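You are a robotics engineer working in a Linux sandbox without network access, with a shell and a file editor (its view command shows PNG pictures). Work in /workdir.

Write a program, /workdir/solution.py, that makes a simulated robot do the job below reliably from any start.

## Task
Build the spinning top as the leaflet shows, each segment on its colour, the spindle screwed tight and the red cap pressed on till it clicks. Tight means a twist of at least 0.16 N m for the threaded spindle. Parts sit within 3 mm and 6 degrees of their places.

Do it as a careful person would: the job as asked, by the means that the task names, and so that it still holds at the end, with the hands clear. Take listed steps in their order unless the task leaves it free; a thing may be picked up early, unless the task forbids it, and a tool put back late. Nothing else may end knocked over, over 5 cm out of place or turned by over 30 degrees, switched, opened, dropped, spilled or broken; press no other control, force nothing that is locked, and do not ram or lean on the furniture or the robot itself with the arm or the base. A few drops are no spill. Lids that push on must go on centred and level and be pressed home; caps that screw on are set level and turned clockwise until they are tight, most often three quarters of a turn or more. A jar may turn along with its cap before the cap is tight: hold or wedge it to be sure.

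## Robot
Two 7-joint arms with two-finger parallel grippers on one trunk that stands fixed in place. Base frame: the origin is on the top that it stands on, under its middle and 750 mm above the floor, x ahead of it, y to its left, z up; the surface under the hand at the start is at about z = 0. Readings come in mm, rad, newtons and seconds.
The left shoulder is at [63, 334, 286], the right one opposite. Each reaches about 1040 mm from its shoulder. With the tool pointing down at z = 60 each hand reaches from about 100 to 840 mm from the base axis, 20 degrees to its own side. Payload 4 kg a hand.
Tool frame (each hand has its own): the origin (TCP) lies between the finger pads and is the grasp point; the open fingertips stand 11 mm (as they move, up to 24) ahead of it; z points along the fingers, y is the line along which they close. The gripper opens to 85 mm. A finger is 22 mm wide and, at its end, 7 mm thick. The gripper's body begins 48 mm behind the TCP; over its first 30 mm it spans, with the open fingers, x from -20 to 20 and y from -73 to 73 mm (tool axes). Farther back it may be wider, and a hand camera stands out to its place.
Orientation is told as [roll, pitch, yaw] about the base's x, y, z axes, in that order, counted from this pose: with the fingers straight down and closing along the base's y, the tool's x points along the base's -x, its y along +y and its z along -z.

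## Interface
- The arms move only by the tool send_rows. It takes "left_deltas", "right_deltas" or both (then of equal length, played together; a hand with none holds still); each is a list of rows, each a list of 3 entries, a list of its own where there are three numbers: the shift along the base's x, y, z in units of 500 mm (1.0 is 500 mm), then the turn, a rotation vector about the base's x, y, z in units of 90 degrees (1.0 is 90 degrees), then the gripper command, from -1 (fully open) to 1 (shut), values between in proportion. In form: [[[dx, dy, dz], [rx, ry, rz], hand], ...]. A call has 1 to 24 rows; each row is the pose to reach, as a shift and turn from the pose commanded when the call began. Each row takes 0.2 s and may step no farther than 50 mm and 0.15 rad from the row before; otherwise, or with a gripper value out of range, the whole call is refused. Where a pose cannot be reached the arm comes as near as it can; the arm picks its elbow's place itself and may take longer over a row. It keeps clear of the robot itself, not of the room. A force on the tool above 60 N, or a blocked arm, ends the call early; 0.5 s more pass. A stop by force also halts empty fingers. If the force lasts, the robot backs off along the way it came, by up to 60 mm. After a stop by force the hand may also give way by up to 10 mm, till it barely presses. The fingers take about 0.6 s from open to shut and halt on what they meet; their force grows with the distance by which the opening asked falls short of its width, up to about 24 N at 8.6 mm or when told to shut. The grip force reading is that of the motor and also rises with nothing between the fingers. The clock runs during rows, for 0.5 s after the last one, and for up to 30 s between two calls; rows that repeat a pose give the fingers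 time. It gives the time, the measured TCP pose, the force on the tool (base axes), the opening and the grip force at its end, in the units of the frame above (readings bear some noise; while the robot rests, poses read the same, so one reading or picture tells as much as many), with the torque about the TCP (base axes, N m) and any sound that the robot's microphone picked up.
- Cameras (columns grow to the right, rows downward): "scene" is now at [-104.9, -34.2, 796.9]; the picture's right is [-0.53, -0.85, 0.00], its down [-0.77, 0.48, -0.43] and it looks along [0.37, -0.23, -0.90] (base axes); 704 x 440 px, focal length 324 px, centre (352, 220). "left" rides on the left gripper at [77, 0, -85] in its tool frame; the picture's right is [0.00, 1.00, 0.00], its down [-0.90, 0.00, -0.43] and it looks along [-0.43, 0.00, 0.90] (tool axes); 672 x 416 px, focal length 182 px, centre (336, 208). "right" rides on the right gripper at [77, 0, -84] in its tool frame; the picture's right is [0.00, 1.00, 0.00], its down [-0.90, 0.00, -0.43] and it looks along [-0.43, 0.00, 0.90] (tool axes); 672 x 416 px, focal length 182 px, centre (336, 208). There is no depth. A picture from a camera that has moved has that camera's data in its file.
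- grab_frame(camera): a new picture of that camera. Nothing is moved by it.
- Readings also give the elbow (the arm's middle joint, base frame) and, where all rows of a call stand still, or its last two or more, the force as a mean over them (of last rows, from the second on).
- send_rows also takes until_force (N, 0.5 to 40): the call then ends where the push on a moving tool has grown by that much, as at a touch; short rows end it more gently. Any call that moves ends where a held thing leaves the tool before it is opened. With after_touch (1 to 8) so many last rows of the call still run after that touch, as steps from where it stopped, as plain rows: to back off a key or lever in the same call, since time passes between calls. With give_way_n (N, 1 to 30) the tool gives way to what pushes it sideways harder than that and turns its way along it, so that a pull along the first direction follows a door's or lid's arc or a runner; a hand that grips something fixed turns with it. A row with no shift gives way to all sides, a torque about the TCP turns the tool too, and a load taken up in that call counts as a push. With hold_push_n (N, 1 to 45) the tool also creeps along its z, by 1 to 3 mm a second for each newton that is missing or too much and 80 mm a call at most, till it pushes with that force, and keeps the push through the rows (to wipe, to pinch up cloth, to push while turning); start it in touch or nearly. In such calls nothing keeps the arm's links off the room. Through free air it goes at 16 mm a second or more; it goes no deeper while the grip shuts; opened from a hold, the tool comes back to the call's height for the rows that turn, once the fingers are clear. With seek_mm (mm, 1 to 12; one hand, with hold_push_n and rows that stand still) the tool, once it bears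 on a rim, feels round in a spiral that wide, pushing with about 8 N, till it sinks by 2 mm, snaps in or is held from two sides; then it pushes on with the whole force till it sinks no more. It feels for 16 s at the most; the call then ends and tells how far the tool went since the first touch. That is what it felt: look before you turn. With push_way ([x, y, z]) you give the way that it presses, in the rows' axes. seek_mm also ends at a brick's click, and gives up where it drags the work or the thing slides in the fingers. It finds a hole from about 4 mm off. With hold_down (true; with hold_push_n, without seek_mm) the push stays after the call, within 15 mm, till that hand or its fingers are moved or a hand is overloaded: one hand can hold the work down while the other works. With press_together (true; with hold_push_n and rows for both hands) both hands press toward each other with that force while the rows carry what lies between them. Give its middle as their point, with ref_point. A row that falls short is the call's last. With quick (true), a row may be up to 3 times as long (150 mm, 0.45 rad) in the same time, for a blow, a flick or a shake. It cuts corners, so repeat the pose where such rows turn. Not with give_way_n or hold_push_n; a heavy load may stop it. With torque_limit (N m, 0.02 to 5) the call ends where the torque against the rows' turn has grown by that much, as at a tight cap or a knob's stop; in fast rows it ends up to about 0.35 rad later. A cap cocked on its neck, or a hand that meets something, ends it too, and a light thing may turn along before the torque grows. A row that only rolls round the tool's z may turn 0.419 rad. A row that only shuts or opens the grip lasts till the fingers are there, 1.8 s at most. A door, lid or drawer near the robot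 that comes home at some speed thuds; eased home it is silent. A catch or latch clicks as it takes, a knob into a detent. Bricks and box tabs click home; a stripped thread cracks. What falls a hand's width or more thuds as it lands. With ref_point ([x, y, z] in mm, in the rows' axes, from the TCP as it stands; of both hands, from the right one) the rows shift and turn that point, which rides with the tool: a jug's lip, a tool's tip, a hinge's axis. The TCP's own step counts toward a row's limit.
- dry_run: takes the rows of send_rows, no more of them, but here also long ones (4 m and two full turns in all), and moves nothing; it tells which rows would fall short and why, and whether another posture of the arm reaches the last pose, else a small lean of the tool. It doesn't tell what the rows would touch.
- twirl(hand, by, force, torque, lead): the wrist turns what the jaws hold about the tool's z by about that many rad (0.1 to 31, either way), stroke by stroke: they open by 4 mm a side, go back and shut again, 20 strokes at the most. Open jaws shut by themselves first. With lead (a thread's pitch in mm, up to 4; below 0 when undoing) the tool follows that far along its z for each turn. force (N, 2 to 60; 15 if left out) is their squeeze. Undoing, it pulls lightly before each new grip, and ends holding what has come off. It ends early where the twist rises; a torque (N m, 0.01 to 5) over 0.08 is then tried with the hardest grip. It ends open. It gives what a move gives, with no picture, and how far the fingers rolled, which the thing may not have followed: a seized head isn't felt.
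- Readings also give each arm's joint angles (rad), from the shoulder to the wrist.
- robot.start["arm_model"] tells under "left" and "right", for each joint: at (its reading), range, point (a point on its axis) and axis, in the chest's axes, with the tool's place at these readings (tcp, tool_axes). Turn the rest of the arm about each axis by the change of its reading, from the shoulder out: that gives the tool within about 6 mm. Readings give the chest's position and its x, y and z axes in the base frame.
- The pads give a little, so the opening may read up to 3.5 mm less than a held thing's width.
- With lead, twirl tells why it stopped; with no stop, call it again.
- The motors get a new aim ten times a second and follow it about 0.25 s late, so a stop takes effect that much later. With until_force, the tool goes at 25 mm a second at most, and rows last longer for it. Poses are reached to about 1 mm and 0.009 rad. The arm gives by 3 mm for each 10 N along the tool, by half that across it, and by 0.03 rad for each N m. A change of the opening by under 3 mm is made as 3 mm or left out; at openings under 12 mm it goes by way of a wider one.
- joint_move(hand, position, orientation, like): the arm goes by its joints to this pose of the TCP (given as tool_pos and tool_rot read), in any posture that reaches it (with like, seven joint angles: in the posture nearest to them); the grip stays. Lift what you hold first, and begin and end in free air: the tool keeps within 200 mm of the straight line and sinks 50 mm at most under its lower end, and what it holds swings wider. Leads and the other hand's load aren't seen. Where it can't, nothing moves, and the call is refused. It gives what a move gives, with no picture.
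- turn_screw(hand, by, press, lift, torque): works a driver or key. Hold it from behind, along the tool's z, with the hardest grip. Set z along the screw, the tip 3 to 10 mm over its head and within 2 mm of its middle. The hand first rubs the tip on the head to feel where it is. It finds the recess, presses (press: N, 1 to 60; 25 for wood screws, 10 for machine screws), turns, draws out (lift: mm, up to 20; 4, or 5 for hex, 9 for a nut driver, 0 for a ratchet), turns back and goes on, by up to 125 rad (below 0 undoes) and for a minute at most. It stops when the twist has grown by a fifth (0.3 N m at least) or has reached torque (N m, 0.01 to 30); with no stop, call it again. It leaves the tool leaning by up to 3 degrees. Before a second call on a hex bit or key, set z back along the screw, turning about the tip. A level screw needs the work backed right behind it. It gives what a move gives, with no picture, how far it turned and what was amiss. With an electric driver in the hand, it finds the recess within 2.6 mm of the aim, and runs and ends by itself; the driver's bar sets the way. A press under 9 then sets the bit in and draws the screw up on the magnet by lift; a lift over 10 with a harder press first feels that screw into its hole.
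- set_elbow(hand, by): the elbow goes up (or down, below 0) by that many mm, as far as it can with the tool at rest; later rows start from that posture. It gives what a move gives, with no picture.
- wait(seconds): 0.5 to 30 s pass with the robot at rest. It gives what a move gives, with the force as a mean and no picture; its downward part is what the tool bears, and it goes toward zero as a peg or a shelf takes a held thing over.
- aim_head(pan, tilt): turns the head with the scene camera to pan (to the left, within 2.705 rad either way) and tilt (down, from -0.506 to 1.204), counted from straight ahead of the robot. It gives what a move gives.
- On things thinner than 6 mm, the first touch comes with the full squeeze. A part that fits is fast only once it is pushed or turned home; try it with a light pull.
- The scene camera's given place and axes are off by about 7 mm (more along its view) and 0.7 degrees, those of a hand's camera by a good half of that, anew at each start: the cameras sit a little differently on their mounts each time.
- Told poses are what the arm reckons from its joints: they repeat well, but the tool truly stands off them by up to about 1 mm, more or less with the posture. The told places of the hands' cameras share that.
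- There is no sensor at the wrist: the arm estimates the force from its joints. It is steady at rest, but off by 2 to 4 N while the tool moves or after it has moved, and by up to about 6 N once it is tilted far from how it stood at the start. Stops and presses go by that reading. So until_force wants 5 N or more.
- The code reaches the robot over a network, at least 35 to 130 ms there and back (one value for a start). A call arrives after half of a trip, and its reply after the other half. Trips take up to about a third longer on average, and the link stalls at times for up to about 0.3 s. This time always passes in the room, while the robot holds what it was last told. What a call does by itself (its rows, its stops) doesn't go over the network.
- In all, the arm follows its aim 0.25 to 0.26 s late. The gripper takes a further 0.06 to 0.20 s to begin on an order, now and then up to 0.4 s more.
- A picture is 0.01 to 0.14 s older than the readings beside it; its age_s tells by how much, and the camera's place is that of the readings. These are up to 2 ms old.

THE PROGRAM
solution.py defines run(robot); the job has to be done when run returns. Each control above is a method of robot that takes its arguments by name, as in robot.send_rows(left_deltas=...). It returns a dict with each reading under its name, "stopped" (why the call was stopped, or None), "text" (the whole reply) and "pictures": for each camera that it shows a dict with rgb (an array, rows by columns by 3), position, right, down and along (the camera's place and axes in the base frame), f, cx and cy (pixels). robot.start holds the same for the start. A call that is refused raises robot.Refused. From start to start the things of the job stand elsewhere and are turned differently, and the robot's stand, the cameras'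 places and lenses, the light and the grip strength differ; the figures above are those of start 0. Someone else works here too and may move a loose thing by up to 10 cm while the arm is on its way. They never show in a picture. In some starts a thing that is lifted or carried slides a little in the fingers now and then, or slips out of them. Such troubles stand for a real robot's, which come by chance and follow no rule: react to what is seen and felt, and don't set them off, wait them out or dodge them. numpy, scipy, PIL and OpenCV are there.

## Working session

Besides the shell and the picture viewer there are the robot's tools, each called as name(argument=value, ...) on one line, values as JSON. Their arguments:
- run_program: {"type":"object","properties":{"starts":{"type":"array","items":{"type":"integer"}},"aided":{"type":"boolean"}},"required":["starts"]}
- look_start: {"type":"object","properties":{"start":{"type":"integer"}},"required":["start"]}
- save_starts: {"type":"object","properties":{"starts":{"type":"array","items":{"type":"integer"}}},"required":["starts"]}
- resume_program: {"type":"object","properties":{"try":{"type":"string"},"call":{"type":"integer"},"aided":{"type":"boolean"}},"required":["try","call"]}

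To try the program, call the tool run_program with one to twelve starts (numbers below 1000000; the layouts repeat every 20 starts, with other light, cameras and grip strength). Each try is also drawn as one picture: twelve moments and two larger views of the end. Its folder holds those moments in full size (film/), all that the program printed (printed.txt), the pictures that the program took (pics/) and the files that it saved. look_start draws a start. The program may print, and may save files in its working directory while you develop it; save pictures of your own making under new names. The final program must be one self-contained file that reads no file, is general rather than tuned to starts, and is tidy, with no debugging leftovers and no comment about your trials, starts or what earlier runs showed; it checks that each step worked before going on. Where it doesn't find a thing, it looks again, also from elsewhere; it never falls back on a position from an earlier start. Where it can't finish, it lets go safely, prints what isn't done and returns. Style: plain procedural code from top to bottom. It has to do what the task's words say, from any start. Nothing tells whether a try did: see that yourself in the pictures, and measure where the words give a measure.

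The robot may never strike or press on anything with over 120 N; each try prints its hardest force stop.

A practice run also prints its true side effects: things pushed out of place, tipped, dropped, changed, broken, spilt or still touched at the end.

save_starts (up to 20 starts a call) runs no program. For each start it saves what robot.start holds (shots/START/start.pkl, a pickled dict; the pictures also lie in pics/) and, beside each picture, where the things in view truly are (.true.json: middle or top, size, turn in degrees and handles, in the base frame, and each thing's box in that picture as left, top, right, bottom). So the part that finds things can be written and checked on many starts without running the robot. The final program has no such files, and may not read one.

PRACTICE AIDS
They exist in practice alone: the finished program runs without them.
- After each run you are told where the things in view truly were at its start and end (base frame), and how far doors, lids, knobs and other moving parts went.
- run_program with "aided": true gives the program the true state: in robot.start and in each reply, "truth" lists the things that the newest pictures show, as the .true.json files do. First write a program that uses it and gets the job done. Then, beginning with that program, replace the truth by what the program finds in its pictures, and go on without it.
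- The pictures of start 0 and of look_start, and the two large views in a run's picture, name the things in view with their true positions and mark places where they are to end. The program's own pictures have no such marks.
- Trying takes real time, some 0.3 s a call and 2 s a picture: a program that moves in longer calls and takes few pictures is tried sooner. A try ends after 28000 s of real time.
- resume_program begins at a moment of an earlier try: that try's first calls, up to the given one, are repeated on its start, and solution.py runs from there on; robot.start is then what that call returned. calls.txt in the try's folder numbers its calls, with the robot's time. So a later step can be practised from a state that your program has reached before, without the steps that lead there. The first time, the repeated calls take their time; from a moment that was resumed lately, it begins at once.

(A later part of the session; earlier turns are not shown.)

```bash
cd /workdir; cat src/e_job.py
```

```text
# ---------------------------------------------------------------- keeping track of the parts

def settle():
    """Gives each loose part the likeliest place at which it has been sighted."""
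    things = {}
    for _, name, place in sorted(job["sightings"], key=lambda sighting: -sighting[0]):
        middle = middle_of(name, place)
        taken = [np.linalg.norm((middle - middle_of(n, p))[:2]) < (58 if "lid" in (n, name) else 26)
                 for n, p in things.items()]
        wrong = [n == name and np.linalg.norm((middle - spot)[:2]) < 25 for n, spot in job["mistakes"]]
        if name in job["loose"] and name not in things and not any(taken + wrong):
            things[name] = place
    job["things"] = things


def notice(view, names=None):
    """Notes where a view shows the loose parts."""
    trust = 1.0 if view["camera"] == "scene" else 0.88
    for name in job["loose"] if names is None else names:
        job["sightings"] += [(trust * share, name, place) for share, place in find_part(view, name)]
    settle()


def record(name, place):
    """Notes a part's place as known, or with None as unknown."""
    job["sightings"] = [sighting for sighting in job["sightings"] if sighting[1] != name]
    if place is not None:
        job["sightings"].append((1.0, name, place))
        job["mistakes"] = [mistake for mistake in job["mistakes"] if mistake[0] != name]
    settle()


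def well_known(name):
    return any(share > 0.5 and place is job["things"].get(name) for share, _, place in job["sightings"])


def search(names):
    """Looks over the mat from more and more places until the parts have been sighted."""
    for outward in (0.0, -0.9, 1.3, -1.7, 0.6, 2.0):
        for hand in job["hands"]:
            if all(well_known(name) for name in names):
                break
            if travel(hand, station(hand, outward, 330.0, 270.0)):
                notice(look(hand))
                notice(look("scene"))
                park(hand)
    log("search", names, {n: p[:2, 3].round().tolist() for n, p in job["things"].items()})  # DEV


def find_fixtures():
    """Finds the mat, the leaflet and the body, and takes the hands out of the way."""
    first = view_of(job["reading"]["pictures"]["scene"], "scene")
    job["mat"] = find_mat(first)
    for hand in HANDS:
        shift(hand, UP * max(0.0, 380 - tool_frame(hand)[2, 3]), 40)
    for hand in sorted(HANDS, key=lambda h: -SIDE[h] * tool_frame(h)[1, 3]) * 2:
        if hand in job["away"] and set_posture(hand, home(hand)):
            job["away"].discard(hand)
    job["parked"] = {hand: arm_capsules(hand) for hand in HANDS}
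    views = [first]
    for pan in (0.0, -0.5, 0.5):
        call("aim_head", pan=pan, tilt=1.2)
        views.insert(0, look("scene"))
        job["mat"], leaflet = find_mat(views[0]), find_leaflet(views[0])
        if leaflet is not None:
            job["leaflet"] = leaflet
            body = find_body(views[0])
            if body is not None:
                job["body"] = {camera: body for camera in job["mount"]}
                return views
    raise Setback("the body or the leaflet is not to be seen")


def calibrate(hand):
    """Looks at the body from three sides, which gives its place and the hand camera's error."""
    body, views = job["body"][hand], []
    poses = np.array([np.r_[body[:2, 3], 160.0, heading, 0.0] for heading in HEADINGS])
    angles = postures(hand, poses)[0]
    easy = np.flatnonzero(pose_costs(hand, poses, 85) < 4)
    for wrist in (-1.9, 0.0, 1.9) if len(easy) else ():
        if travel(hand, poses[easy[np.argmin(abs(angles[easy, 6] - wrist))]]):
            views.append(look(hand))
    park(hand)
    starts = [find_body(view) for view in views]
    starts = [start for start in starts if start is not None]
    if len(views) < 2 or not starts:
        return None
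    mount, body, quality = fit_mount(views, starts[len(starts) // 2])
    log("calibrated", hand, mount[:3].round(2), np.degrees(mount[3:]).round(2), body[:3, 3].round(2), round(np.degrees(bearing(body[:3, 0])), 2), round(quality, 2), job["reading"]["clock"])  # DEV
    if quality < 0.6:
        return None
    job["mount"][hand], job["body"][hand] = mount, body
    return [mounted(view, mount) for view in views]


def survey():
    """Finds everything on the table and calibrates the cameras on the body."""
    scene_views, hand_views = find_fixtures(), []
    for hand in HANDS:
        views = calibrate(hand) or calibrate(hand)
        if views:
            job["hands"].append(hand)
            hand_views += views
    if not job["hands"]:
        raise Setback("the body could not be measured")
    off = (job["body"][job["hands"][0]] - job["body"]["scene"])[:3, 3] * (1, 1, 0)
    job["mount"]["scene"] = np.r_[off @ scene_views[0]["told"][:3, :3], 0, 0, 0]
    job["body"]["scene"] = job["body"][job["hands"][0]]
    job["leaflet"][:2] += off[:2]
    job["mat"] += np.repeat(off[:2], 2)
    for view in scene_views:
        notice(mounted(view, job["mount"]["scene"]))
    for view in hand_views:
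        notice(view)
    search(ORDER)


# ---------------------------------------------------------------- taking a part

def table_spread(name, place):
    """How far off a resting part may be, in shift and turn."""
    return 4, 4, 0, 0, 0, 0.15 * (name in SEGMENTS + ("lid",) or lies(place))


def measure(view, name):
    """A resting part's frame from a close view; None if it is not near where it was thought."""
    expected = job["things"][name]
    starts = [place for _, place in find_part(view, name, middle_of(name, expected), 135.0)[:4]] + [expected]
    if name == "lid":
        starts = [place @ frame(axes=turn_z(k * PI / 9)) for place in starts for k in range(3)]
    fits = [fit_part([view], name, place, table_spread(name, place)) for place in starts]
    fits = sorted([f for f in fits if f[1] > 0.45], key=lambda f: -f[1])
    log("  measure", name, [(p[:3, 3].round(2).tolist(), int(round(np.degrees(bearing(p[:3, 1])) - 90)), int(round(np.degrees(lean_of(p)))), float(round(q, 2))) for p, q in fits[:2]], job["reading"]["clock"], true_place(name, middle_of(name, expected)))  # DEV
    habit = 0.0 if name in job["fallen"] else 0.25
    place, _ = max(fits, key=lambda f: f[1] + habit * (lies(f[0]) == lies(expected)), default=(None, 0.0))
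    keep("measure", view, name, place if fits else expected)  # DEV
    if place is None:
        return None
    if name == "lid" or not (name in SEGMENTS or lies(place)):
        step = PI / 3 if name == "lid" else 1e-3
        turn = wrap(bearing(expected[:3, 1]) - bearing(place[:3, 1]))
        place = place @ frame(axes=turn_z(np.round(turn / step) * step))
    record(name, place)
    return place


def has_moved(name, before, after, by):
    points = np.vstack(SHAPE[name])
    return lies(before) != lies(after) or np.linalg.norm(apply(before, points) - apply(after, points), axis=1).max() > by


def come_over(name):
    """Brings an open hand just over a part, and returns the plan for taking it."""
    for _ in range(6):
        place = job["things"][name]
        for hand, turn, pitch, purpose in grasp_plans(name, place):
            pose = grasp_pose(name, place, turn, pitch)
            park(other(hand))
            set_grip(hand, grip_of(name, place)[0] + SPARE)
            if travel(hand, raised(pose, 70), then=[pose]):
                break
        else:
            raise Setback("no way to the %s was found" % name)
        log("plan", name, hand, round(np.degrees(turn)), round(np.degrees(pitch)), purpose, pose.round(2).tolist())  # DEV
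        job["attempt"] = (name, hand, pose[3])
        view = look(hand)
        seen = measure(view, name)
        if seen is None:
            if not any(share >= 1 and n == name for share, n, _ in job["sightings"]):
                job["mistakes"].append((name, middle_of(name, place)))
            record(name, None)
            notice(view)
            raise Setback("the %s is not where it was seen" % name)
        notice(view, [n for n in job["loose"] if n != name])
        pose = grasp_pose(name, seen, turn, pitch)
        if has_moved(name, place, seen, 35) or not np.isfinite(column_costs(hand, [pose], opening_of(hand), (name,))):
            continue
        top = apply(seen, np.vstack(SHAPE[name]))[:, 2].max()
        tips = apply(pose_frame(pose), hand_balls(opening_of(hand))[:36, :3])[:, 2].min()
        follow(hand, steps_between(pose_now(hand), near(hand, raised(pose, np.ceil(top + 5 - tips)))))
        closer = look(hand)
        again, quality = fit_part([closer], name, seen, table_spread(name, seen), (3, 2, 1.5, 1.5))
        keep("measure", closer, name, again)  # DEV
        log("  closer", (again - seen)[:2, 3], round(quality, 2), true_place(name, middle_of(name, seen)))  # DEV
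        if quality > 0.42 and np.linalg.norm((again - seen)[:2, 3]) < 2.5:
            record(name, fit_part([view, closer], name, seen, table_spread(name, seen), (2, 1.5, 1.5))[0])
            return hand, turn, pitch, purpose
        job["failed"].append(job["attempt"])
        shift(hand, UP * 40)
    raise Setback("the %s does not stay in its place" % name)


def take(name):
    """Grips a part and lifts it; returns the hand, the part's frame in it, and what it is taken for."""
    hand, turn, pitch, purpose = come_over(name)
    place = job["things"][name]
    pose, width = grasp_pose(name, place, turn, pitch), grip_of(name, place)[0]
    trim(hand, np.r_[pose[:2], tool_frame(hand)[2, 3], pose[3:]])
    if not any(lower(hand, pose[2], 4.0, 8.0) for _ in range(2)):
        raise Setback("the fingers met something over the %s" % name)
    trim(hand, pose)
    set_grip(hand, 0.0)
    log("  gripped", opening_of(hand), job["reading"][hand + "_gripper_force"], force_on(hand))  # DEV
    if not -4.0 < opening_of(hand) - width < 2.5:
        raise Setback("the %s is not in the grip" % name)
    view = look(hand)
    gripped, quality = fit_part([view], name, place, table_spread(name, place), (3, 2, 1.5, 1.5))
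    keep("grip", view, name, gripped)  # DEV
    held = np.linalg.inv(view["tool"]) @ (gripped if quality > 0.4 else place)
    log("  held", held[:3, 3].round(2), np.degrees(Rotation.from_matrix(held[:3, :3]).as_euler("xyz")).round(1), round(quality, 2), (np.linalg.inv(view["tool"]) @ place)[:3, 3], true_in_hand(view, name, held))  # DEV
    if name == "lid":
        askew = wrap(6 * bearing(held[:3, 0])) / 6
        held[:3, :3] = turn_z(-askew) @ held[:3, :3]
    job["holding"] = (hand, name, held)
    shift(hand, UP * 30)
    return hand, held, release_pitch(place, turn, pitch, purpose), purpose


def check_hold(hand, name, held):
    """The frame of the part in the hand as the camera shows it now."""
    view = look(hand)
    tool = view["tool"]
    keep("hold", view, name, tool @ held)  # DEV
    for spread in ((0, 0.3, 3, 0, 0, 0.02), (3, 0.5, 3, 0, 0.1, 0.1)):  # DEV
        change, quality = fit(lambda c: [(view, part_features(name, tool @ nudge(held, c)))], spread)  # DEV
        log("  hold", opening_of(hand), change[:3].round(2), np.degrees(change[3:]).round(1), round(quality, 2), job["reading"]["clock"], true_in_hand(view, name, held))  # DEV
    if opening_of(hand) < 4:
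        raise Setback("the %s slipped out" % name)
    return held


def let_go(hand):
    set_grip(hand, opening_of(hand) + SPARE)
    job["holding"] = None


def put_aside(hand, name, held, pitch):
    """Sets a held part down on a free spot."""
    load = load_points(name, held)
    for pose in spare_places(hand, name, held, pose_now(hand), pitch, opening_of(hand)):
        if travel(hand, raised(pose, 25), (name,), load, then=[pose]):
            break
    else:
        raise Setback("there is no free spot for the %s" % name)
    log("  aside", pose.round(2))  # DEV
    check_hold(hand, name, held)
    trim(hand, raised(pose, 8))
    lower(hand, pose[2] - 1, 1.0, 5.0)
    log("  down", (pose_now(hand) - pose)[:3].round(2), force_on(hand), bool(job["reading"]["stopped"]))  # DEV
    record(name, set_down(name, tool_frame(hand) @ held))
    let_go(hand)
    follow(hand, steps_between(pose_now(hand), pose_now(hand) - np.r_[30 * tool_frame(hand)[:3, 2], 0, 0]))
    shift(hand, UP * 60)


# ---------------------------------------------------------------- fitting a part

# Where the spindle meets its thread and the cap its catch.
LANDING_Z = {"spindle": 111.3, "cap": 163.5}
THREAD_PITCH = 1.25
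TWIST = 0.25


def underside(hand, held):
    return (tool_frame(hand) @ held)[2, 3]


def bring_over(hand, name, held):
    """Carries a held part to just over its seat, and returns that seat."""
    rise = job["top"] + HOVER - SEAT_Z[name]
    for _, seat in easy_seats(hand, name, held)[:8]:
        pose = pose_of(seat @ np.linalg.inv(held))
        if travel(hand, raised(pose, rise), (name,), load_points(name, held), then=[pose]):
            return seat
    raise Setback("no way to the top was found for the %s" % name)


def slide_down(hand, name, held, z):
    """Lowers a held part until its underside is at z; where it stops early, it feels for the way in."""
    for feel in (False, False, True, False):
        if feel:
            send(hand, [row(hand)] * 2, hold_push_n=8.0, seek_mm=3.0)
            log("  seek", job["reading"]["stopped"])  # DEV
        else:
            lower(hand, tool_frame(hand)[2, 3] - underside(hand, held) + z - 2, 3.0, 7.0)
        log("  down", (tool_frame(hand) @ held)[:3, 3], force_on(hand), bool(job["reading"]["stopped"]), opening_of(hand), job["reading"]["clock"])  # DEV
        if opening_of(hand) < 4:
            raise Setback("the %s slipped out" % name)
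        if underside(hand, held) < z + 1.3:
            return
        check_hold(hand, name, held)  # DEV
    raise Setback("the %s does not go down into its seat" % name)


def screw_tight(hand, pose):
    """Turns the spindle clockwise until the twist has twice risen to the mark; pose holds it screwed home."""
    rolled, stops = 0.0, 0
    for _ in range(9):
        reading = call("twirl", hand=hand, by=31.0, force=20.0, torque=TWIST, lead=THREAD_PITCH)
        rolled += reading["fingers rolled"]
        left = LANDING_Z["spindle"] - SEAT_Z["spindle"] - rolled * THREAD_PITCH / (2 * PI)
        stops += "torque asked" in str(reading["stopped"]) and left < 1.5
        look(hand)  # DEV
        log("  twirl", reading["stopped"], round(rolled, 1), pose_now(hand), reading[hand + "_joint angles"], [(t["yaw"], t["centre"][2]) for t in job["truth"] or () if "spindle" in t["name"] or "body" in t["name"]])  # DEV
        if stops == 2:
            return
        start = raised(pose, max(left, 3.0))
        follow(hand, steps_between(pose_now(hand), np.r_[start[:3], pose_now(hand)[3] + wrap(start[3] - pose_now(hand)[3] - 1.3) + 1.3, start[4]]))
        trim(hand, start)
    raise Setback("the spindle does not come tight")


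def press_home(hand, pose):
    """Presses the cap down until it clicks: first in the grip, then with the fingertips."""
    lower(hand, pose[2] - 5, 1.0, 13.0)
    log("  press", pose_now(hand) - pose, force_on(hand), job["heard"])  # DEV
    let_go(hand)
    for push in (20.0, 35.0):
        if "snap" in job["heard"]:
            return
        on_top = SEAT_Z["cap"] + np.vstack(SHAPE["cap"])[:, 2].max() + fingertip(0)
        shift(hand, UP * (on_top + 12 - tool_frame(hand)[2, 3]))
        set_grip(hand, 0.0)
        trim(hand, np.r_[job["body"][hand][:2, 3], on_top + 8, pose[3:]])
        lower(hand, on_top - 0.35 * push - 2, 1.0, push)
        log("  tips", pose_now(hand)[2] - on_top, force_on(hand), job["heard"])  # DEV
    if "snap" not in job["heard"]:
        raise Setback("the cap does not click")


def fit_on(hand, name, held):
    """Carries a held part to the top and puts it in its seat."""
    seat = bring_over(hand, name, held)
    held = check_hold(hand, name, held)
    pose = pose_of(seat @ np.linalg.inv(held))
    if name in SEGMENTS:
        lower(hand, pose[2] + 20, 5.0, 8.0)
    trim(hand, raised(pose, max(4, round(min(tool_frame(hand)[2, 3] - pose[2], job["top"] + 8 - SEAT_Z[name])))))
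    log("  over", (tool_frame(hand) @ held - seat)[:3, 3], job["reading"]["clock"])  # DEV
    job["heard"] = ""
    slide_down(hand, name, held, LANDING_Z.get(name, SEAT_Z[name]))
    if name == "spindle":
        job["holding"] = None
        screw_tight(hand, pose)
    elif name == "cap":
        press_home(hand, pose)
    else:
        let_go(hand)
    shift(hand, UP * (job["top"] + 30 - tool_frame(hand)[2, 3] + 24).clip(45, 200))
    job["loose"].remove(name)
    job["top"] = max(job["top"], SEAT_Z[name] + np.vstack(SHAPE[name])[:, 2].max())
    settle()
    view = look(hand)  # DEV
    keep("after", view, name, seat)  # DEV
    p, q = fit_part([view], name, seat, (1, 1, 0, 0, 0, 0.02 * (name in SEGMENTS + ("lid",))))  # DEV
    log("  after", (p - seat)[:3, 3], round(q, 2), true_place(name, middle_of(name, seat)))  # DEV
    shift(hand, UP * max(0, job["top"] + 45 - tool_frame(hand)[2, 3]))


def mount_part(name):
    """Finds a part, takes it, by way of the table if need be, and fits it."""
    job["sightings"] = [(min(share, 0.55), n, place) for share, n, place in job["sightings"]]
    notice(look("scene"))
    if not well_known(name):
        search([name])
    if name not in job["things"]:
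        job["mistakes"] = []
        raise Setback("the %s is not to be seen" % name)
    for _ in range(4):
        hand, held, pitch, purpose = take(name)
        if purpose == "fit":
            fit_on(hand, name, held)
            park(hand)
            return
        put_aside(hand, name, held, pitch)
    raise Setback("the %s could not be taken the right way" % name)


def withdraw():
    """After a setback: sets down what is held, and takes the hands away."""
    job["failed"] += [job.pop("attempt")] if "attempt" in job else []
    if job["holding"]:
        hand, name, held = job["holding"]
        if opening_of(hand) < 4:
            job["fallen"].add(name)
            record(name, None)
            view = look(hand); keep("lost", view, name, view["tool"] @ held); log("  lost", pose_now(hand), true_place(name, tool_frame(hand)[:3, 3]))  # DEV
        else:
            shift(hand, UP * max(20.0, job["top"] + HOVER - underside(hand, held)))
            put_aside(hand, name, held, pose_now(hand)[4])
        job["holding"] = None
    for hand in list(job["away"]):
        if job["grip"][hand] > 0.99:
            set_grip(hand, opening_of(hand) + SPARE)
        shift(hand, UP * max(0.0, 130 - tool_frame(hand)[2, 3]))
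        park(hand)


def begin(robot):
    job.clear()
    job.update({"robot": robot, "reading": robot.start, "arm model": robot.start["arm_model"], "heard": "",
                "mount": {camera: np.zeros(6) for camera in HANDS + ("scene",)}, "body": {}, "top": POST_Z,
                "hands": [], "away": set(HANDS), "grip": dict.fromkeys(HANDS, -1.0), "holding": None,
                "loose": list(ORDER), "things": {}, "sightings": [], "mistakes": [], "fallen": set(), "failed": []})
    job["tool in camera"] = {hand: np.linalg.inv(told_frame(robot.start["pictures"][hand])) @ tool_frame(hand)
                             for hand in HANDS}


def log(*words):  # DEV
    with open("log.txt", "a") as file: print(*words, file=file)  # DEV


def true_thing(name, near):  # DEV
    things = [t for t in job.get("truth") or () if ("segment" if name in SEGMENTS else name) in t["name"]]  # DEV
    return min(things, key=lambda t: np.linalg.norm(t["centre"] - near), default=None)  # DEV


def true_place(name, near):  # DEV
    t = true_thing(name, near)  # DEV
    return ("TRUE", t["centre"], t["yaw"], t["tilt"]) if t else ""  # DEV


def true_in_hand(view, name, held):  # DEV
    points = np.vstack(SHAPE[name]); middle = apply(view["tool"] @ held, (points.min(0) + points.max(0)) / 2)  # DEV
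    t = true_thing(name, middle)  # DEV
    return ("TRUE", ((t["centre"] - middle) @ view["tool"][:3, :3]).round(1).tolist(), t["tilt"], round(float(np.degrees(wrap(np.radians(t["yaw"]) - bearing((view["tool"] @ held)[:3, 0])))), 1)) if t else ""  # DEV


def keep(tag, view, name, place):  # DEV
    import pickle  # DEV
    job["kept"] = job.get("kept", 0) + 1  # DEV
    pickle.dump(({k: (v.astype(np.uint8) if k == "rgb" else v) for k, v in view.items() if k not in ("colours", "hidden", "screen")}, name, place, {k: v for k, v in job.items() if k in ("body", "mat", "leaflet", "top", "truth")}), open("k%02d_%s_%s.pkl" % (job["kept"], name, tag), "wb"))  # DEV


def run(robot):
    begin(robot)
    np.set_printoptions(precision=2, suppress=True, linewidth=200)  # DEV
    survey()
    for name in ORDER:
        for _ in range(5):
            try:
                mount_part(name)
                break
            except Setback as setback:
                print("Trying again:", setback)
                log("SETBACK", setback, job["reading"]["clock"])  # DEV
                withdraw()
        else:
            break
    print("left to do:", job["loose"])
```

```bash
cd /workdir; cat src/d_motion.py
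```

```text
# ---------------------------------------------------------------- moving

class Setback(Exception):
    """A step did not work; the part is looked for and tried anew."""


def call(control, **arguments):
    job["reading"] = getattr(job["robot"], control)(**arguments)
    job["heard"] += str(job["reading"].get("heard", ""))
    extra = [(k, v) for k, v in job["reading"].items() if not k.startswith(("left_", "right_", "chest", "head", "stopped", "clock", "text", "pictures", "truth")) and "joints allow" not in k]  # DEV
    if extra: log("    >", control, extra, job["reading"]["clock"])  # DEV
    return job["reading"]


def opening_of(hand):
    return job["reading"][hand + "_grip_width"]


def force_on(hand):
    return np.array(job["reading"][hand + "_force"])


def row(hand, shift=(0, 0, 0), turn=(0, 0, 0)):
    return [[float(v) / 500 for v in shift], [float(v) / (PI / 2) for v in turn], job["grip"][hand]]


def rows_to(hand, poses):
    """Rows through poses; their turns go on smoothly past half a circle."""
    tool, rows, last = tool_frame(hand), [], np.zeros(3)
    for goal in map(pose_frame, poses):
        turn = Rotation.from_matrix(goal[:3, :3] @ tool[:3, :3].T).as_rotvec()
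        long_way = turn * (1 - 2 * PI / max(np.linalg.norm(turn), 1e-6))
        last = min(turn, long_way, key=lambda t: np.linalg.norm(t - last))
        rows.append(row(hand, goal[:3, 3] - tool[:3, 3], last))
    return rows


def send(hand, rows, **options):
    """Plays rows; True if they all ran."""
    return not call("send_rows", **{hand + "_deltas": rows}, **options)["stopped"]


def shift(hand, by, step=20.0, **options):
    """Moves the hand in a straight line; True if nothing stopped it."""
    count = int(np.ceil(np.linalg.norm(by) / step - 1e-9))
    for done in range(0, count, 24):
        rows = [row(hand, np.asarray(by, float) * (i + 1) / count) for i in range(min(24, count - done))]
        if not send(hand, rows, **options):
            return False
    return True


def lower(hand, z, step=2.0, force=6.0):
    """Goes straight down to a height, or until the hand meets something; True if it got there."""
    return shift(hand, -UP * max(0, round(tool_frame(hand)[2, 3] - z)), step, until_force=force)


def set_grip(hand, opening):
    job["grip"][hand] = float(np.clip(1 - 2 * opening / 85, -1, 1))
    send(hand, [row(hand)])


def trim(hand, pose):
    """Corrects the hand's pose in the whole millimetres and half degrees in which the arm aims."""
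    for _ in range(3):
        tool, goal = tool_frame(hand), pose_frame(pose)
        off = goal[:3, 3] - tool[:3, 3]
        turn = Rotation.from_matrix(goal[:3, :3] @ tool[:3, :3].T).as_rotvec() / np.radians(0.5)
        off, turn = np.round(off) * (abs(off) > 0.56), np.round(turn) * (abs(turn) > 0.65) * np.radians(0.5)
        if np.linalg.norm(off) > 40 or np.linalg.norm(turn) > 0.14:
            raise Setback("the arm is not where it was sent")
        if not (off.any() or turn.any()):
            return
        send(hand, [row(hand, off, turn)])


def near(hand, pose):
    """The pose with its heading counted from the hand's present one."""
    heading = pose_now(hand)[3]
    return np.r_[pose[:3], heading + wrap(pose[3] - heading), pose[4]]


def in_reach(hand, path):
    """Whether the robot itself says that it can follow a path."""
    picked = np.unique(np.linspace(0, len(path) - 1, 24).round().astype(int))
    try:
        verdict = job["robot"].dry_run(**{hand + "_deltas": rows_to(hand, path[picked])})["text"]
        if "short" in verdict: log("  dry", verdict[:200], path[0], path[-1], job["reading"][hand + "_joint angles"])  # DEV
        return "short" not in verdict
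    except job["robot"].Refused:
        import traceback; log("  dry refused", traceback.format_exc()[-300:])  # DEV
        return False


def raise_elbow(hand):
    """Brings the elbow back up where it has sagged to one side."""
    sag = postures(hand, [pose_now(hand)])[1][0, 2] - job["reading"][hand + "_elbow"][2]
    if sag > 14:
        call("set_elbow", hand=hand, by=float(sag + 5))


def follow(hand, path):
    for piece in np.array_split(np.vstack([path, path[-1]]), len(path) // 16 + 1):
        if not send(hand, rows_to(hand, piece)):
            raise Setback("the %s arm was stopped: %s" % (hand, job["reading"]["stopped"]))
        if np.linalg.norm(tool_frame(hand)[:3, 3] - piece[-1, :3]) > 8:
            raise Setback("the %s arm fell short" % hand)
        if job["holding"] and opening_of(job["holding"][0]) < 4:
            raise Setback("the %s slipped out" % job["holding"][1])
        raise_elbow(hand)


def travel(hand, goal, skip=(), load=None, then=()):
    """Takes the hand to a pose by a clear way; then are poses that it must be able to go on to."""
    for path, _ in zip(routes(hand, pose_now(hand), goal, opening_of(hand), skip, load), range(5)):
        if in_reach(hand, np.vstack([path] + [np.tile(pose, (len(path) // 20 + 1, 1)) for pose in then])):
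            job["away"].add(hand)
            follow(hand, path)
            return True
    log("  no travel", hand, pose_now(hand), goal, clearance(hand, [pose_now(hand), goal], opening_of(hand), skip, load)[0])  # DEV
    return False


def set_posture(hand, pose):
    """Goes by the joints to a pose high above the table, elbow up."""
    tool = pose_frame(pose)
    angles = Rotation.from_matrix(tool[:3, :3] @ FINGERS_DOWN).as_euler("xyz")
    try:
        call("joint_move", hand=hand, position=pose[:3].tolist(), orientation=angles.tolist(),
             like=postures(hand, [pose])[0][0].tolist())
    except job["robot"].Refused:
        return False
    return True


def park(hand):
    """Takes an empty hand to its waiting place."""
    if hand not in job["away"]:
        return
    if not travel(hand, home(hand)):
        shift(hand, UP * max(0.0, home(hand)[2] - tool_frame(hand)[2, 3]), 30)
    angles = job["reading"][hand + "_joint angles"]
    if abs(angles[2]) > 0.45 or np.linalg.norm((pose_now(hand) - home(hand))[:3]) > 10:
        set_posture(hand, home(hand))
    job["away"].discard(hand)
    job["parked"][hand] = arm_capsules(hand)


def look(camera):
    reply = job["robot"].grab_frame(camera=camera)
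    job["truth"] = reply.get("truth")  # DEV
    return view_of(reply["pictures"][camera], camera)
```

```bash
cd /workdir; cat src/a_geometry.py; cat src/c_plan.py
```

```text
"""Builds the spinning top: ballast, three segments, lid, spindle, sleeve, cap.

Lengths are in mm, angles in rad. A frame is a 4 x 4 matrix in the base frame.
A part's own frame has its origin in the middle of its underside (under the
knob for a segment) and z along its axis.
"""
import cv2
import numpy as np
from scipy.spatial.transform import Rotation

PI = np.pi
HANDS = ("left", "right")
SIDE = {"left": 1.0, "right": -1.0}
FINGERS_DOWN = np.diag([-1.0, 1.0, -1.0])
UP = np.array([0.0, 0.0, 1.0])

SEGMENTS = ("red", "yellow", "blue")
ORDER = ("ballast",) + SEGMENTS + ("lid", "spindle", "sleeve", "cap")

# The body: its colour patches, counted anticlockwise from the red one, and its rim.
FLOOR_Z, RIM_Z, RIM_RADIUS, POST_Z = 64.3, 74.3, 51.85, 116.0
PATCH = np.array([[45.7, 0], [30.9, 21.65], [22.5, 16.9], [30.4, 0], [22.5, -16.9], [30.9, -21.65]])
SEGMENT_SEAT = 25.8
LEAFLET_WIDTH, LEAFLET_DEPTH, LEAFLET_HEIGHT = 420.0, 193.0, 265.0

# What the program knows: the robot, its last reading and all that it has seen.
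job = {}


# ---------------------------------------------------------------- geometry

def wrap(angle):
    return (angle + PI) % (2 * PI) - PI


def turn_z(angle):
    c, s = np.cos(angle), np.sin(angle)
    return np.array([[c, -s, 0], [s, c, 0], [0, 0, 1.0]])


def turn_y(angle):
    c, s = np.cos(angle), np.sin(angle)
    return np.array([[c, 0, s], [0, 1.0, 0], [-s, 0, c]])


def turn_by(vector):
    return cv2.Rodrigues(np.asarray(vector, float))[0]


def frame(position=(0, 0, 0), axes=np.eye(3)):
    result = np.eye(4)
    result[:3, :3], result[:3, 3] = axes, position
    return result


def apply(transform, points):
    return np.asarray(points, float) @ transform[:3, :3].T + transform[:3, 3]


def nudge(transform, change):
    """Shifts a frame by change[:3] and turns it about its origin by change[3:]."""
    return frame(transform[:3, 3] + change[:3], turn_by(change[3:6]) @ transform[:3, :3])


def bearing(vector):
    return np.arctan2(vector[1], vector[0])


def lean_of(transform):
    """Angle between a frame's z and the vertical."""
    return np.arccos(np.clip(transform[2, 2], -1, 1))


def ring(radius, z, corners=36):
    angle = np.arange(corners) * 2 * PI / corners
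    return np.stack([radius * np.cos(angle), radius * np.sin(angle), np.full(corners, float(z))], 1)


def lathe(*profile, corners=36):
    return np.vstack([ring(radius, z, corners) for radius, z in profile])


def prism(outline, bottom, top):
    return np.vstack([np.c_[outline, np.full(len(outline), float(z))] for z in (bottom, top)])


def box(xs, ys, zs):
    return np.array([[x, y, z] for x in xs for y in ys for z in zs], float)


def distance_to_line(points, a, b):
    along = np.clip((points - a) @ (b - a) / max((b - a) @ (b - a), 1e-9), 0, 1)
    return np.linalg.norm(points - a - along[..., None] * (b - a), axis=-1)


# Each part as a list of convex pieces.
SEGMENT_OUTLINE = np.array([[23.85, 0], [0, 41.2], [-14.55, 16], [-14.55, -16], [0, -41.2]])
SHAPE = {colour: [prism(SEGMENT_OUTLINE, 1, 7.5), lathe((6, 7.5), (6, 20))] for colour in SEGMENTS}
SHAPE["ballast"] = [lathe((21, 0), (21.9, 1), (21.9, 5), (21, 6)), lathe((9, 6), (9, 25), (8.2, 26))]
SHAPE["lid"] = [lathe((57, 0), (57, 20), corners=6), lathe((14.2, 20), (14.2, 36), corners=6)]
SHAPE["spindle"] = [lathe((13.1, 0), (13.1, 15.5)), lathe((4.6, 15.5), (4.6, 64), (2.8, 66))]
SHAPE["sleeve"] = [lathe((10.3, 0), (11, 0.7), (11, 37.3), (10.3, 38))]
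SHAPE["cap"] = [lathe((12, 0), (12.8, 1), (12.8, 13.7), (5.3, 20.8))]
COLOUR = dict({colour: colour for colour in SEGMENTS},
              ballast="grey", lid="white", spindle="green", sleeve="orange", cap="red")

# The leans at which each part can rest on the table.
RESTS = {name: (0.0,) for name in ORDER}
RESTS.update(spindle=(np.radians(100), 0.0), sleeve=(0.0, PI / 2), cap=(0.0, PI / 2))


def resting(name, x, y, yaw, lean):
    """The frame of a part that rests on the table with its origin over x, y."""
    axes = turn_z(yaw) @ turn_y(lean)
    lowest = (np.vstack(SHAPE[name]) @ axes[2]).min() if lean else 0.0
    return frame((x, y, -lowest), axes)


def middle_of(name, place):
    return apply(place, (0, 0, np.vstack(SHAPE[name])[:, 2].max() / 2))


def fingertip(opening):
    """How far the fingertips stand ahead of the tool's origin."""
    return np.sqrt(57.5 ** 2 - (opening / 2 - 5.6) ** 2) - 33.0


def tool_frame(hand):
    reading = job["reading"]
    axes = Rotation.from_euler("xyz", reading[hand + "_tool_rot"]).as_matrix() @ FINGERS_DOWN
    return frame(reading[hand + "_tool_pos"], axes)


def arm_points(hand):
    """A point on each joint's axis, as the arm stands now."""
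    model, reading = job["arm model"][hand], job["reading"]
    link, points = frame(reading["chest position"], np.array(reading["chest axes"]).T), []
    for point, axis, at, angle in zip(model["point"], model["axis"], model["at"],
                                      reading[hand + "_joint angles"]):
        points.append(apply(link, point))
        turn = turn_by(np.array(axis) * (angle - at))
        link = link @ frame(point - turn @ point, turn)
    return np.array(points)


def arm_capsules(hand):
    """The arm's base, links and hand as (end, end, radius)."""
    joints, tool = arm_points(hand), tool_frame(hand)
    return [(joints[0] * (1, 1, 0), joints[0], 50), (joints[0], joints[1], 62), (joints[1], joints[3], 68),
            (joints[3], joints[5], 60), (joints[5], apply(tool, (0, 0, -80)), 58),
            (apply(tool, (0, -50, -50)), apply(tool, (0, 50, -50)), 45),
            (apply(tool, (70, 0, -95)), apply(tool, (50, 0, -175)), 45)]


MAST = [(np.array([0.0, 0, 0]), np.array([0.0, 0, 35]), 52), (np.array([38.0, 0, 75]), np.array([-40.0, 0, 90]), 38),
        (np.array([-15.0, 0, 90]), np.array([-100.0, 0, 600]), 32)]


def leaflet_corners(place):
    """Foot, foot, top, top of the leaflet's face; place is x, y and yaw of its middle."""
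    x, y = LEAFLET_DEPTH / 2, LEAFLET_WIDTH / 2
    corners = [[-x, -y, 0], [-x, y, 0], [x, y, LEAFLET_HEIGHT], [x, -y, LEAFLET_HEIGHT]]
    return apply(frame((place[0], place[1], 0), turn_z(place[2])), corners)


def patch_points(index):
    return np.c_[PATCH, np.full(len(PATCH), FLOOR_Z)] @ turn_z(index * 2 * PI / 3).T


# ---------------------------------------------------------------- planning
# A pose is x, y, z, heading, pitch. The camera rides behind the heading, and with a pitch
# above 0 the hand leans forward over its fingers, so that the camera is on its upper side.

UPPER_ARM, FOREARM, WRIST = 420.8, 314.3, 309.5
CAMERA_OFFSET = 77.0
HEADINGS = np.arange(24) * PI / 12


def pose_frame(pose):
    return frame(pose[:3], turn_z(pose[3]) @ turn_y(pose[4]) @ FINGERS_DOWN)


def pose_of(tool):
    heading = bearing(tool[:3, 1]) - PI / 2
    fingers = turn_z(-heading) @ tool[:3, 2]
    return np.r_[tool[:3, 3], heading, np.arctan2(-fingers[0], -fingers[2])]


def pose_now(hand):
    return pose_of(tool_frame(hand))


def raised(pose, by):
    return pose + (0, 0, by, 0, 0)


def shoulder(hand):
    return np.array([63.0, 334.0 * SIDE[hand], 286.0])


def station(hand, outward, radius, z):
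    """A pose round the arm's own base, so far to its own side, with the camera facing the base."""
    around = SIDE[hand] * outward
    return np.r_[shoulder(hand)[:2] + radius * np.array([np.cos(around), np.sin(around)]), z, around + PI, 0.0]


def home(hand):
    """Where a hand waits: to its own side, as far as the wall allows."""
    room = job["mat"][3] - 170 - shoulder("left")[1] if hand == "left" else np.inf
    return station(hand, np.arcsin(np.clip(room / 290, -0.15, 0.7)), 290.0, 380.0)


def other(hand):
    return HANDS[1 - HANDS.index(hand)]


def postures(hand, poses):
    """Joint angles that reach poses with the elbow up, and where elbow and wrist then are."""
    tools = np.array([pose_frame(pose) for pose in poses])
    wrist = tools[:, :3, 3] - WRIST * tools[:, :3, 2]
    span = wrist - shoulder(hand)
    length, around = np.linalg.norm(span, axis=1), bearing(span.T)
    bend = np.arccos(np.clip((length ** 2 - UPPER_ARM ** 2 - FOREARM ** 2) / (2 * UPPER_ARM * FOREARM), -1, 1))
    lean = np.arccos(span[:, 2] / length) - np.arctan2(FOREARM * np.sin(bend), UPPER_ARM + FOREARM * np.cos(bend))
    forearm = Rotation.from_euler("ZY", np.c_[around, lean + bend]).as_matrix()
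    m = forearm.transpose(0, 2, 1) @ tools[:, :3, :3]
    angles = np.c_[-SIDE[hand] * around, lean, np.zeros(len(tools)), bend,
                   SIDE[hand] * np.arctan2(m[:, 1, 2], m[:, 0, 2]), np.arccos(np.clip(m[:, 2, 2], -1, 1)),
                   wrap(PI + SIDE[hand] * np.arctan2(m[:, 2, 1], -m[:, 2, 0]))]
    return angles, wrist - FOREARM * forearm[:, :, 2], wrist


def joint_room(angles):
    """How far the joints stay from their ends and from folding the wrist straight."""
    return np.min([2.8 - abs(angles[:, 0]), 2.5 - angles[:, 3], angles[:, 3] - 0.45, 2.2 - abs(angles[:, 4]),
                   angles[:, 5] - 0.15, 1.92 - angles[:, 5], 2.8 - abs(angles[:, 6])], axis=0)


def hand_balls(opening):
    """The hand as balls (x, y, z, radius) in the tool frame; the pads come first."""
    half, tip = opening / 2, fingertip(opening)
    pads = np.c_[box((-11, 0, 11), (-half - 7, -half, half, half + 7), (tip, tip - 12, tip - 25)), np.zeros(36)]
    links = [(0, s * y, z, r) for s in (-1, 1) for y, z, r in (
        (half + 13, tip - 40, 15), (half + 22, tip - 54, 13), (45 + half / 2.1, -55, 14),
        (54 + half / 5, -80, 14), (20, -70, 25))]
    rest = [(0, 0, z, 46) for z in range(-95, -340, -35)]
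    rest += [(80, -12, -97, 28), (80, 12, -97, 28), (50, 0, -120, 28), (55, -25, -175, 34), (55, 25, -175, 34)]
    return np.vstack([pads, links, rest])


def gap_to_cylinder(points, centre, radius, top):
    out = np.linalg.norm(points[..., :2] - centre[:2], axis=-1) - radius
    over = points[..., 2] - top
    return np.hypot(np.maximum(out, 0), np.maximum(over, 0)) + np.minimum(np.maximum(out, over), 0)


def footprint(name, place):
    """Upright cylinders (centre, radius, top) that hold a loose part."""
    if name in SEGMENTS:
        return [(apply(place, (0, y, 0)), r, 21) for y, r in ((-26, 16), (0, 24), (26, 16))]
    if name == "spindle" and lean_of(place) > 1:
        return [(apply(place, (0, 0, z)), r, top) for z, r, top in ((7, 16, 28), (30, 12, 16), (54, 12, 12))]
    points = apply(place, np.vstack(SHAPE[name]))
    centre = middle_of(name, place)
    return [(centre, np.linalg.norm((points - centre)[:, :2], axis=1).max(), points[:, 2].max())]


def gap_to_room(points, skip=()):
    """Distance of points from the walls, the leaflet, the top on its stand and the loose parts."""
    _, front, right, left = job["mat"]
    gaps = [front - 20 - points[..., 0], left - 20 - points[..., 1],
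            np.maximum(points[..., 1] - right, points[..., 2] - 220)]
    x, y, yaw = job["leaflet"]
    local = (points - (x, y, 0)) @ turn_z(yaw)
    slope = np.arctan2(LEAFLET_HEIGHT, LEAFLET_DEPTH)
    face = local[..., 2] * np.cos(slope) - (local[..., 0] + LEAFLET_DEPTH / 2) * np.sin(slope)
    gaps.append(np.max([face, abs(local[..., 1]) - LEAFLET_WIDTH / 2, local[..., 2] - LEAFLET_HEIGHT,
                        -local[..., 0] - LEAFLET_DEPTH / 2], axis=0) - 10)
    cylinders = [c for name, place in job["things"].items() if name not in skip for c in footprint(name, place)]
    gaps += [gap_to_cylinder(points, centre, radius + 4, top) for centre, radius, top in cylinders]
    if "body" not in skip:
        body = job["body"]["scene"]
        local = (points - body[:3, 3]) @ body[:3, :3]
        gaps += [np.maximum(abs(local[..., :2]).max(-1) - 60, local[..., 2] - 13),
                 gap_to_cylinder(points, body[:3, 3], 58, 88), gap_to_cylinder(points, body[:3, 3], 15, job["top"])]
    return np.min(gaps, axis=0)


def gap_to_robot(points, capsules):
    return np.min([distance_to_line(points, a, b) - radius for a, b, radius in capsules], axis=0)


def clearance(hand, poses, opening, skip=(), load=None):
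    """For each pose: the least gap round the hand and its load, and the arm's joint angles."""
    tools = np.array([pose_frame(pose) for pose in poses])
    balls = hand_balls(opening)
    if load is not None:
        balls = np.vstack([np.c_[load, np.zeros(len(load))], balls])
    points = np.einsum("nij,kj->nki", tools[:, :3, :3], balls[:, :3]) + tools[:, None, :3, 3]
    others = job["parked"][other(hand)] + MAST
    own = [(shoulder(hand) * (1, 1, 0), shoulder(hand), 52)]
    gaps = np.minimum(gap_to_room(points, skip), gap_to_robot(points, others + own))
    over_table = np.where(balls[:, 3] > 0, points[..., 2] - 4, np.where(points[..., 2] > -1.5, np.inf, -1))
    gaps = (np.minimum(gaps, over_table) - balls[:, 3]).min(1)
    angles, elbow, wrist = postures(hand, poses)
    links = np.concatenate([np.linspace(elbow, wrist, 6, axis=1),
                            np.linspace(0.6 * elbow + 0.4 * shoulder(hand), elbow, 3, axis=1)], axis=1)
    return np.minimum(gaps, np.minimum(gap_to_robot(links, others) - 35, gap_to_room(links) - 60).min(1)), angles


def pose_costs(hand, poses, opening, skip=(), load=None):
    """How awkward each pose is; infinite where it cannot be taken."""
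    gaps, angles = clearance(hand, poses, opening, skip, load)
    room = joint_room(angles)
    cost = 3 * np.clip(1 - gaps / 30, 0, 1) ** 2 + 2 * np.clip(1 - room / 0.35, 0, 1) ** 2 + 0.2 * angles[:, 4] ** 2
    return np.where((gaps > 0) & (room > 0), cost, np.inf)


def column_costs(hand, poses, opening, skip=(), load=None, heights=(0, 30, 70)):
    """The same for coming straight down into each pose."""
    return np.max([pose_costs(hand, raised(np.array(poses), by), opening, skip, load) for by in heights], axis=0)


def steps_between(a, b, pivot=None):
    """Poses in small steps from a to b: straight, or swinging round a pivot."""
    count = int(np.ceil(max(np.linalg.norm(b[:3] - a[:3]) / (30 if pivot is None else 24),
                            np.linalg.norm(b[3:] - a[3:]) / 0.11, 1e-9)))
    poses = np.linspace(a, b, count + 1)[1:]
    if pivot is not None:
        spoke_a, spoke_b, share = (a[:2] - pivot[:2]), (b[:2] - pivot[:2]), np.arange(1, count + 1) / count
        angle = bearing(spoke_a) + share * (bearing(spoke_b) - bearing(spoke_a))
        radius = (1 - share) * np.linalg.norm(spoke_a) + share * np.linalg.norm(spoke_b)
        poses[:, :2] = pivot[:2] + radius[:, None] * np.c_[np.cos(angle), np.sin(angle)]
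    return poses


def routes(hand, start, goal, opening, skip=(), load=None):
    """Clear ways from pose to pose (up, across, down), the lowest and shortest first."""
    ends, end_angles = clearance(hand, [start, goal], opening, skip, load)
    least_room = min(0.0, joint_room(end_angles).min()) - 0.02
    unwinds = SIDE[hand] * (end_angles[0, 6] - end_angles[1, 6] + end_angles[0, 0] - end_angles[1, 0])
    turn = wrap(goal[3] - start[3] - unwinds)
    turns = [unwinds + turn] + [unwinds + turn - np.sign(turn) * 2 * PI] * int(abs(turn) > 1)
    for wanted, height in [(14, z) for z in (0, 110, 160, 220, 290, 370)] + [(2, z) for z in (160, 220, 290)]:
        for turn in turns:
            end = np.r_[goal[:3], start[3] + turn, goal[4]]
            a, b = (np.r_[pose[:2], max(pose[2], height), pose[3:]] for pose in (start, end))
            via = np.r_[320.0, 150.0 * SIDE[hand], max(a[2], b[2]), (a[3] + b[3]) / 2, 0]
            for across in ([steps_between(a, b)], [steps_between(a, b, shoulder(hand))],
                           [steps_between(a, via, shoulder(hand)), steps_between(via, b, shoulder(hand))]):
                path = np.vstack([steps_between(start, a)] + across + [steps_between(b, end)])
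                gaps, angles = clearance(hand, path, opening, skip, load)
                if gaps.min() > min(wanted, ends.min() - 1) and joint_room(angles).min() > least_room and \
                        abs(np.diff(np.r_[end_angles[0, 6], angles[:, 6]])).max() < 1:
                    yield path


# How each part is held: the width between the pads, the height on its axis that they aim at,
# and the height that they stay above while it stands.
GRIP = {colour: (12.0, 15.0, 9.5) for colour in SEGMENTS}
GRIP.update(ballast=(18.0, 19.0, 10.0), lid=(24.6, 30.0, 23.0), spindle=(26.0, 9.0, 3.5),
            sleeve=(22.0, 27.0, 14.0), cap=(26.0, 9.0, 3.0))
GRIP_LYING = {"spindle": (9.2, 33.0, 2.0), "sleeve": (22.0, 19.0, 2.5), "cap": (26.0, 8.0, 2.5)}
SPARE = 16.0
HOVER = 14.0


def lies(place):
    return lean_of(place) > 0.8


def grip_of(name, place):
    return (GRIP_LYING if lies(place) else GRIP)[name]


def grasp_pose(name, place, turn, pitch):
    """The pose that holds a part, with the heading turned so much from the part's own."""
    width, aim, floor = grip_of(name, place)
    heading = bearing(place[:3, 1]) - PI / 2 + turn
    fingers = turn_z(heading) @ turn_y(pitch) @ -UP
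    point = apply(place, (0, 0, aim))
    floor += 0 if lies(place) else place[2, 3]
    depth = min((point[2] - floor - 11 * abs(np.sin(pitch))) / np.cos(pitch), 16.0)
    return np.r_[point + fingers * (depth - fingertip(width)), heading, pitch]


def load_points(name, held):
    """Points on a held part, in the tool frame."""
    return apply(held, np.vstack([piece[::3] if len(piece) > 12 else piece for piece in SHAPE[name]]))


def seat_frames(hand, name):
    """The frames that a part may have on the top, at height 0."""
    body = job["body"][hand]
    if name in SEGMENTS:
        return [body @ frame(axes=turn_z(SEGMENTS.index(name) * 2 * PI / 3)) @ frame((SEGMENT_SEAT, 0, 0))]
    return [body @ frame(axes=turn_z(turn)) for turn in (HEADINGS[::4] if name == "lid" else HEADINGS)]


# The height of each part's underside when it is home.
SEAT_Z = dict({colour: 64.0 for colour in SEGMENTS}, ballast=55.0, lid=68.0, spindle=104.0, sleeve=120.0, cap=161.5)
STROKE = 2.65


def easy_seats(hand, name, held):
    """A part's seats that a hand holding it so can come down on, as (cost, frame), the easiest first."""
    seats = [frame(UP * SEAT_Z[name]) @ seat for seat in seat_frames(hand, name)]
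    poses = np.array([pose_of(seat @ np.linalg.inv(held)) for seat in seats])
    rise = job["top"] + HOVER - SEAT_Z[name]
    costs = column_costs(hand, poses, GRIP[name][0] + SPARE, ("body", name), heights=(0, rise))
    costs = costs + 0.05 * abs(postures(hand, poses)[0][:, 6])
    if name == "spindle":
        swings = [pose_costs(hand, poses - (0, 0, 0, swing, 0), 45, ("body", name)) for swing in np.linspace(0, STROKE, 9)]
        costs = costs + np.minimum(swings, 6).max(0)
    return [(costs[i], seats[i]) for i in np.argsort(costs) if np.isfinite(costs[i])]


def grasp_options(name, place, onward=False):
    """Ways to take a part as (cost, hand, turn, pitch, purpose), the best first.

    A part is taken to "fit" it, to "stand" it up, or to "move" it to where it is easier to take;
    onward leaves out the last.
    """
    if lies(place):
        lean = lean_of(place)
        ways = [(0, p, "stand") for p in lean - np.radians((30, 35, 40, 45, 50))]
        ways += [(PI, p, "stand") for p in np.radians((50, 55, 60, 65, 70)) - lean]
        if name == "sleeve":
            ways += [(turn + PI, pitch, purpose) for turn, pitch, purpose in ways]
        ways += [(turn, p, "move") for turn in (0, PI) for p in np.radians((-30, -15, 0, 15, 30, 45, 60))]
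    else:
        turns = HEADINGS[2::4] - PI / 6 if name == "lid" else HEADINGS
        exact = [side + d for side in (0, PI) for d in (0, -0.3, 0.3)] if name in SEGMENTS else turns
        ways = [(turn, 0.0, "fit") for turn in exact]
        ways += [(turn, p, "move") for turn in turns for p in np.radians((-30, -20, -10, 0, 10, 20, 30, 38))]
    ways = [way for way in ways if not (onward and way[2] == "move")]
    poses = np.array([grasp_pose(name, place, turn, pitch) for turn, pitch, _ in ways])
    options = []
    for hand in job["hands"]:
        costs = column_costs(hand, poses, grip_of(name, place)[0] + SPARE, (name,))
        costs += np.linalg.norm(poses[:, :2] - shoulder(hand)[:2], axis=1) / 800
        seat_cost = None
        for cost, pose, (turn, pitch, purpose) in zip(costs, poses, ways):
            if not np.isfinite(cost):
                continue
            if purpose == "fit":
                if seat_cost is None or name in SEGMENTS:
                    seats = easy_seats(hand, name, np.linalg.inv(pose_frame(pose)) @ place)
                    seat_cost = seats[0][0] if seats else np.inf
                cost += seat_cost + (abs(np.sin(turn)) * 2 if name in SEGMENTS else 0)
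            elif purpose == "move":
                cost += 5 + 3 * pitch ** 2
            if np.isfinite(cost):
                cost += sum(n == name and h == hand and abs(wrap(t - pose[3])) < 0.6 for n, h, t in job["failed"]) * 2
                options.append((cost, hand, turn, pitch, purpose))
    return sorted(options, key=lambda option: option[0])


def set_down(name, place):
    """How a part comes to rest that is let go of in this frame just over the table."""
    lean = min(RESTS[name], key=lambda rest: abs(rest - lean_of(place)))
    yaw = bearing(place[:3, 2]) if lean else bearing(place[:3, 0])
    return resting(name, place[0, 3], place[1, 3], yaw, lean)


def spare_places(hand, name, held, start, pitch, width):
    """Poses that set a held part down on free mat, where it is easy to take next; the best first."""
    xs, ys = np.arange(120.0, 600, 35), np.arange(-630.0, 640, 35)
    spots = np.stack(np.meshgrid(xs, ys, [15.0]), -1).reshape(-1, 3)
    size = np.linalg.norm(np.vstack(SHAPE[name])[:, :2], axis=1).max() + 12
    room = np.minimum(gap_to_room(spots, (name,)), gap_to_robot(spots, MAST) - 60) - size
    away = {side: np.linalg.norm((spots - shoulder(side))[:, :2], axis=1) for side in HANDS}
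    costs = 2 * np.clip(1 - room / 70, 0, 1) ** 2 + np.linalg.norm(spots[:, :2] - start[:2], axis=1) / 300
    costs[(room < 12) | (away[hand] < 290) | (away[hand] > 700) | (away[other(hand)] < 200)] = np.inf
    tool, load = pose_frame(np.r_[0, 0, 0, 0, pitch]), load_points(name, held)
    part, pads = apply(tool @ held, np.vstack(SHAPE[name])), apply(tool, hand_balls(width)[:36, :3])
    offset = np.r_[-middle_of(name, tool @ held)[:2], max(-part[:, 2].min(), 1.5 - pads[:, 2].min())]
    options = []
    for index in np.argsort(costs)[:np.isfinite(costs).sum()]:
        poses = np.array([np.r_[spots[index] * (1, 1, 0) + turn_z(h) @ offset, h, pitch] for h in HEADINGS])
        totals = costs[index] + column_costs(hand, poses, width + SPARE, (name,), load)
        sweep = np.linspace(raised(poses, 60) * (1, 1, 1, 1, 0), raised(poses, 60), 10).reshape(-1, 5)
        totals[joint_room(postures(hand, sweep)[0]).reshape(10, -1).min(0) < 0] = np.inf
        options += [(totals[i], poses[i]) for i in np.argsort(totals)[:8:4] if np.isfinite(totals[i])]
        if len(options) > 80:
            break
    ranked = []
    for cost, pose in sorted(options, key=lambda option: option[0])[:60]:
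        if next(routes(hand, start, raised(pose, 40), width, (name,), load), None) is not None:
            nexts = grasp_options(name, set_down(name, pose_frame(pose) @ held), onward=True)
            ranked.append((cost + (nexts[0][0] if nexts else 20), pose))
        if sum(total < cost + 1.5 for total, _ in ranked) >= 3:
            break
    return [pose for _, pose in sorted(ranked, key=lambda option: option[0])]


def release_pitch(place, turn, pitch, purpose):
    """The pitch at which a part is set down again."""
    return pitch - np.sign(pitch) * lean_of(place) if purpose == "stand" else pitch


def grasp_plans(name, place):
    """The grasp options that the hand can come to and go on from, as (hand, turn, pitch, purpose)."""
    width, failed = grip_of(name, place)[0], set()
    for _, hand, turn, pitch, purpose in grasp_options(name, place):
        kind = (hand, round(pitch, 2), purpose)
        pose = grasp_pose(name, place, turn, pitch)
        if kind in failed or next(routes(hand, pose_now(hand), raised(pose, 70), width + SPARE), None) is None:
            continue
        held = np.linalg.inv(pose_frame(pose)) @ place
        if purpose == "fit" or spare_places(hand, name, held, raised(pose, 40),
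                                            release_pitch(place, turn, pitch, purpose), width):
            yield hand, turn, pitch, purpose
        else:
            failed.add(kind)
```

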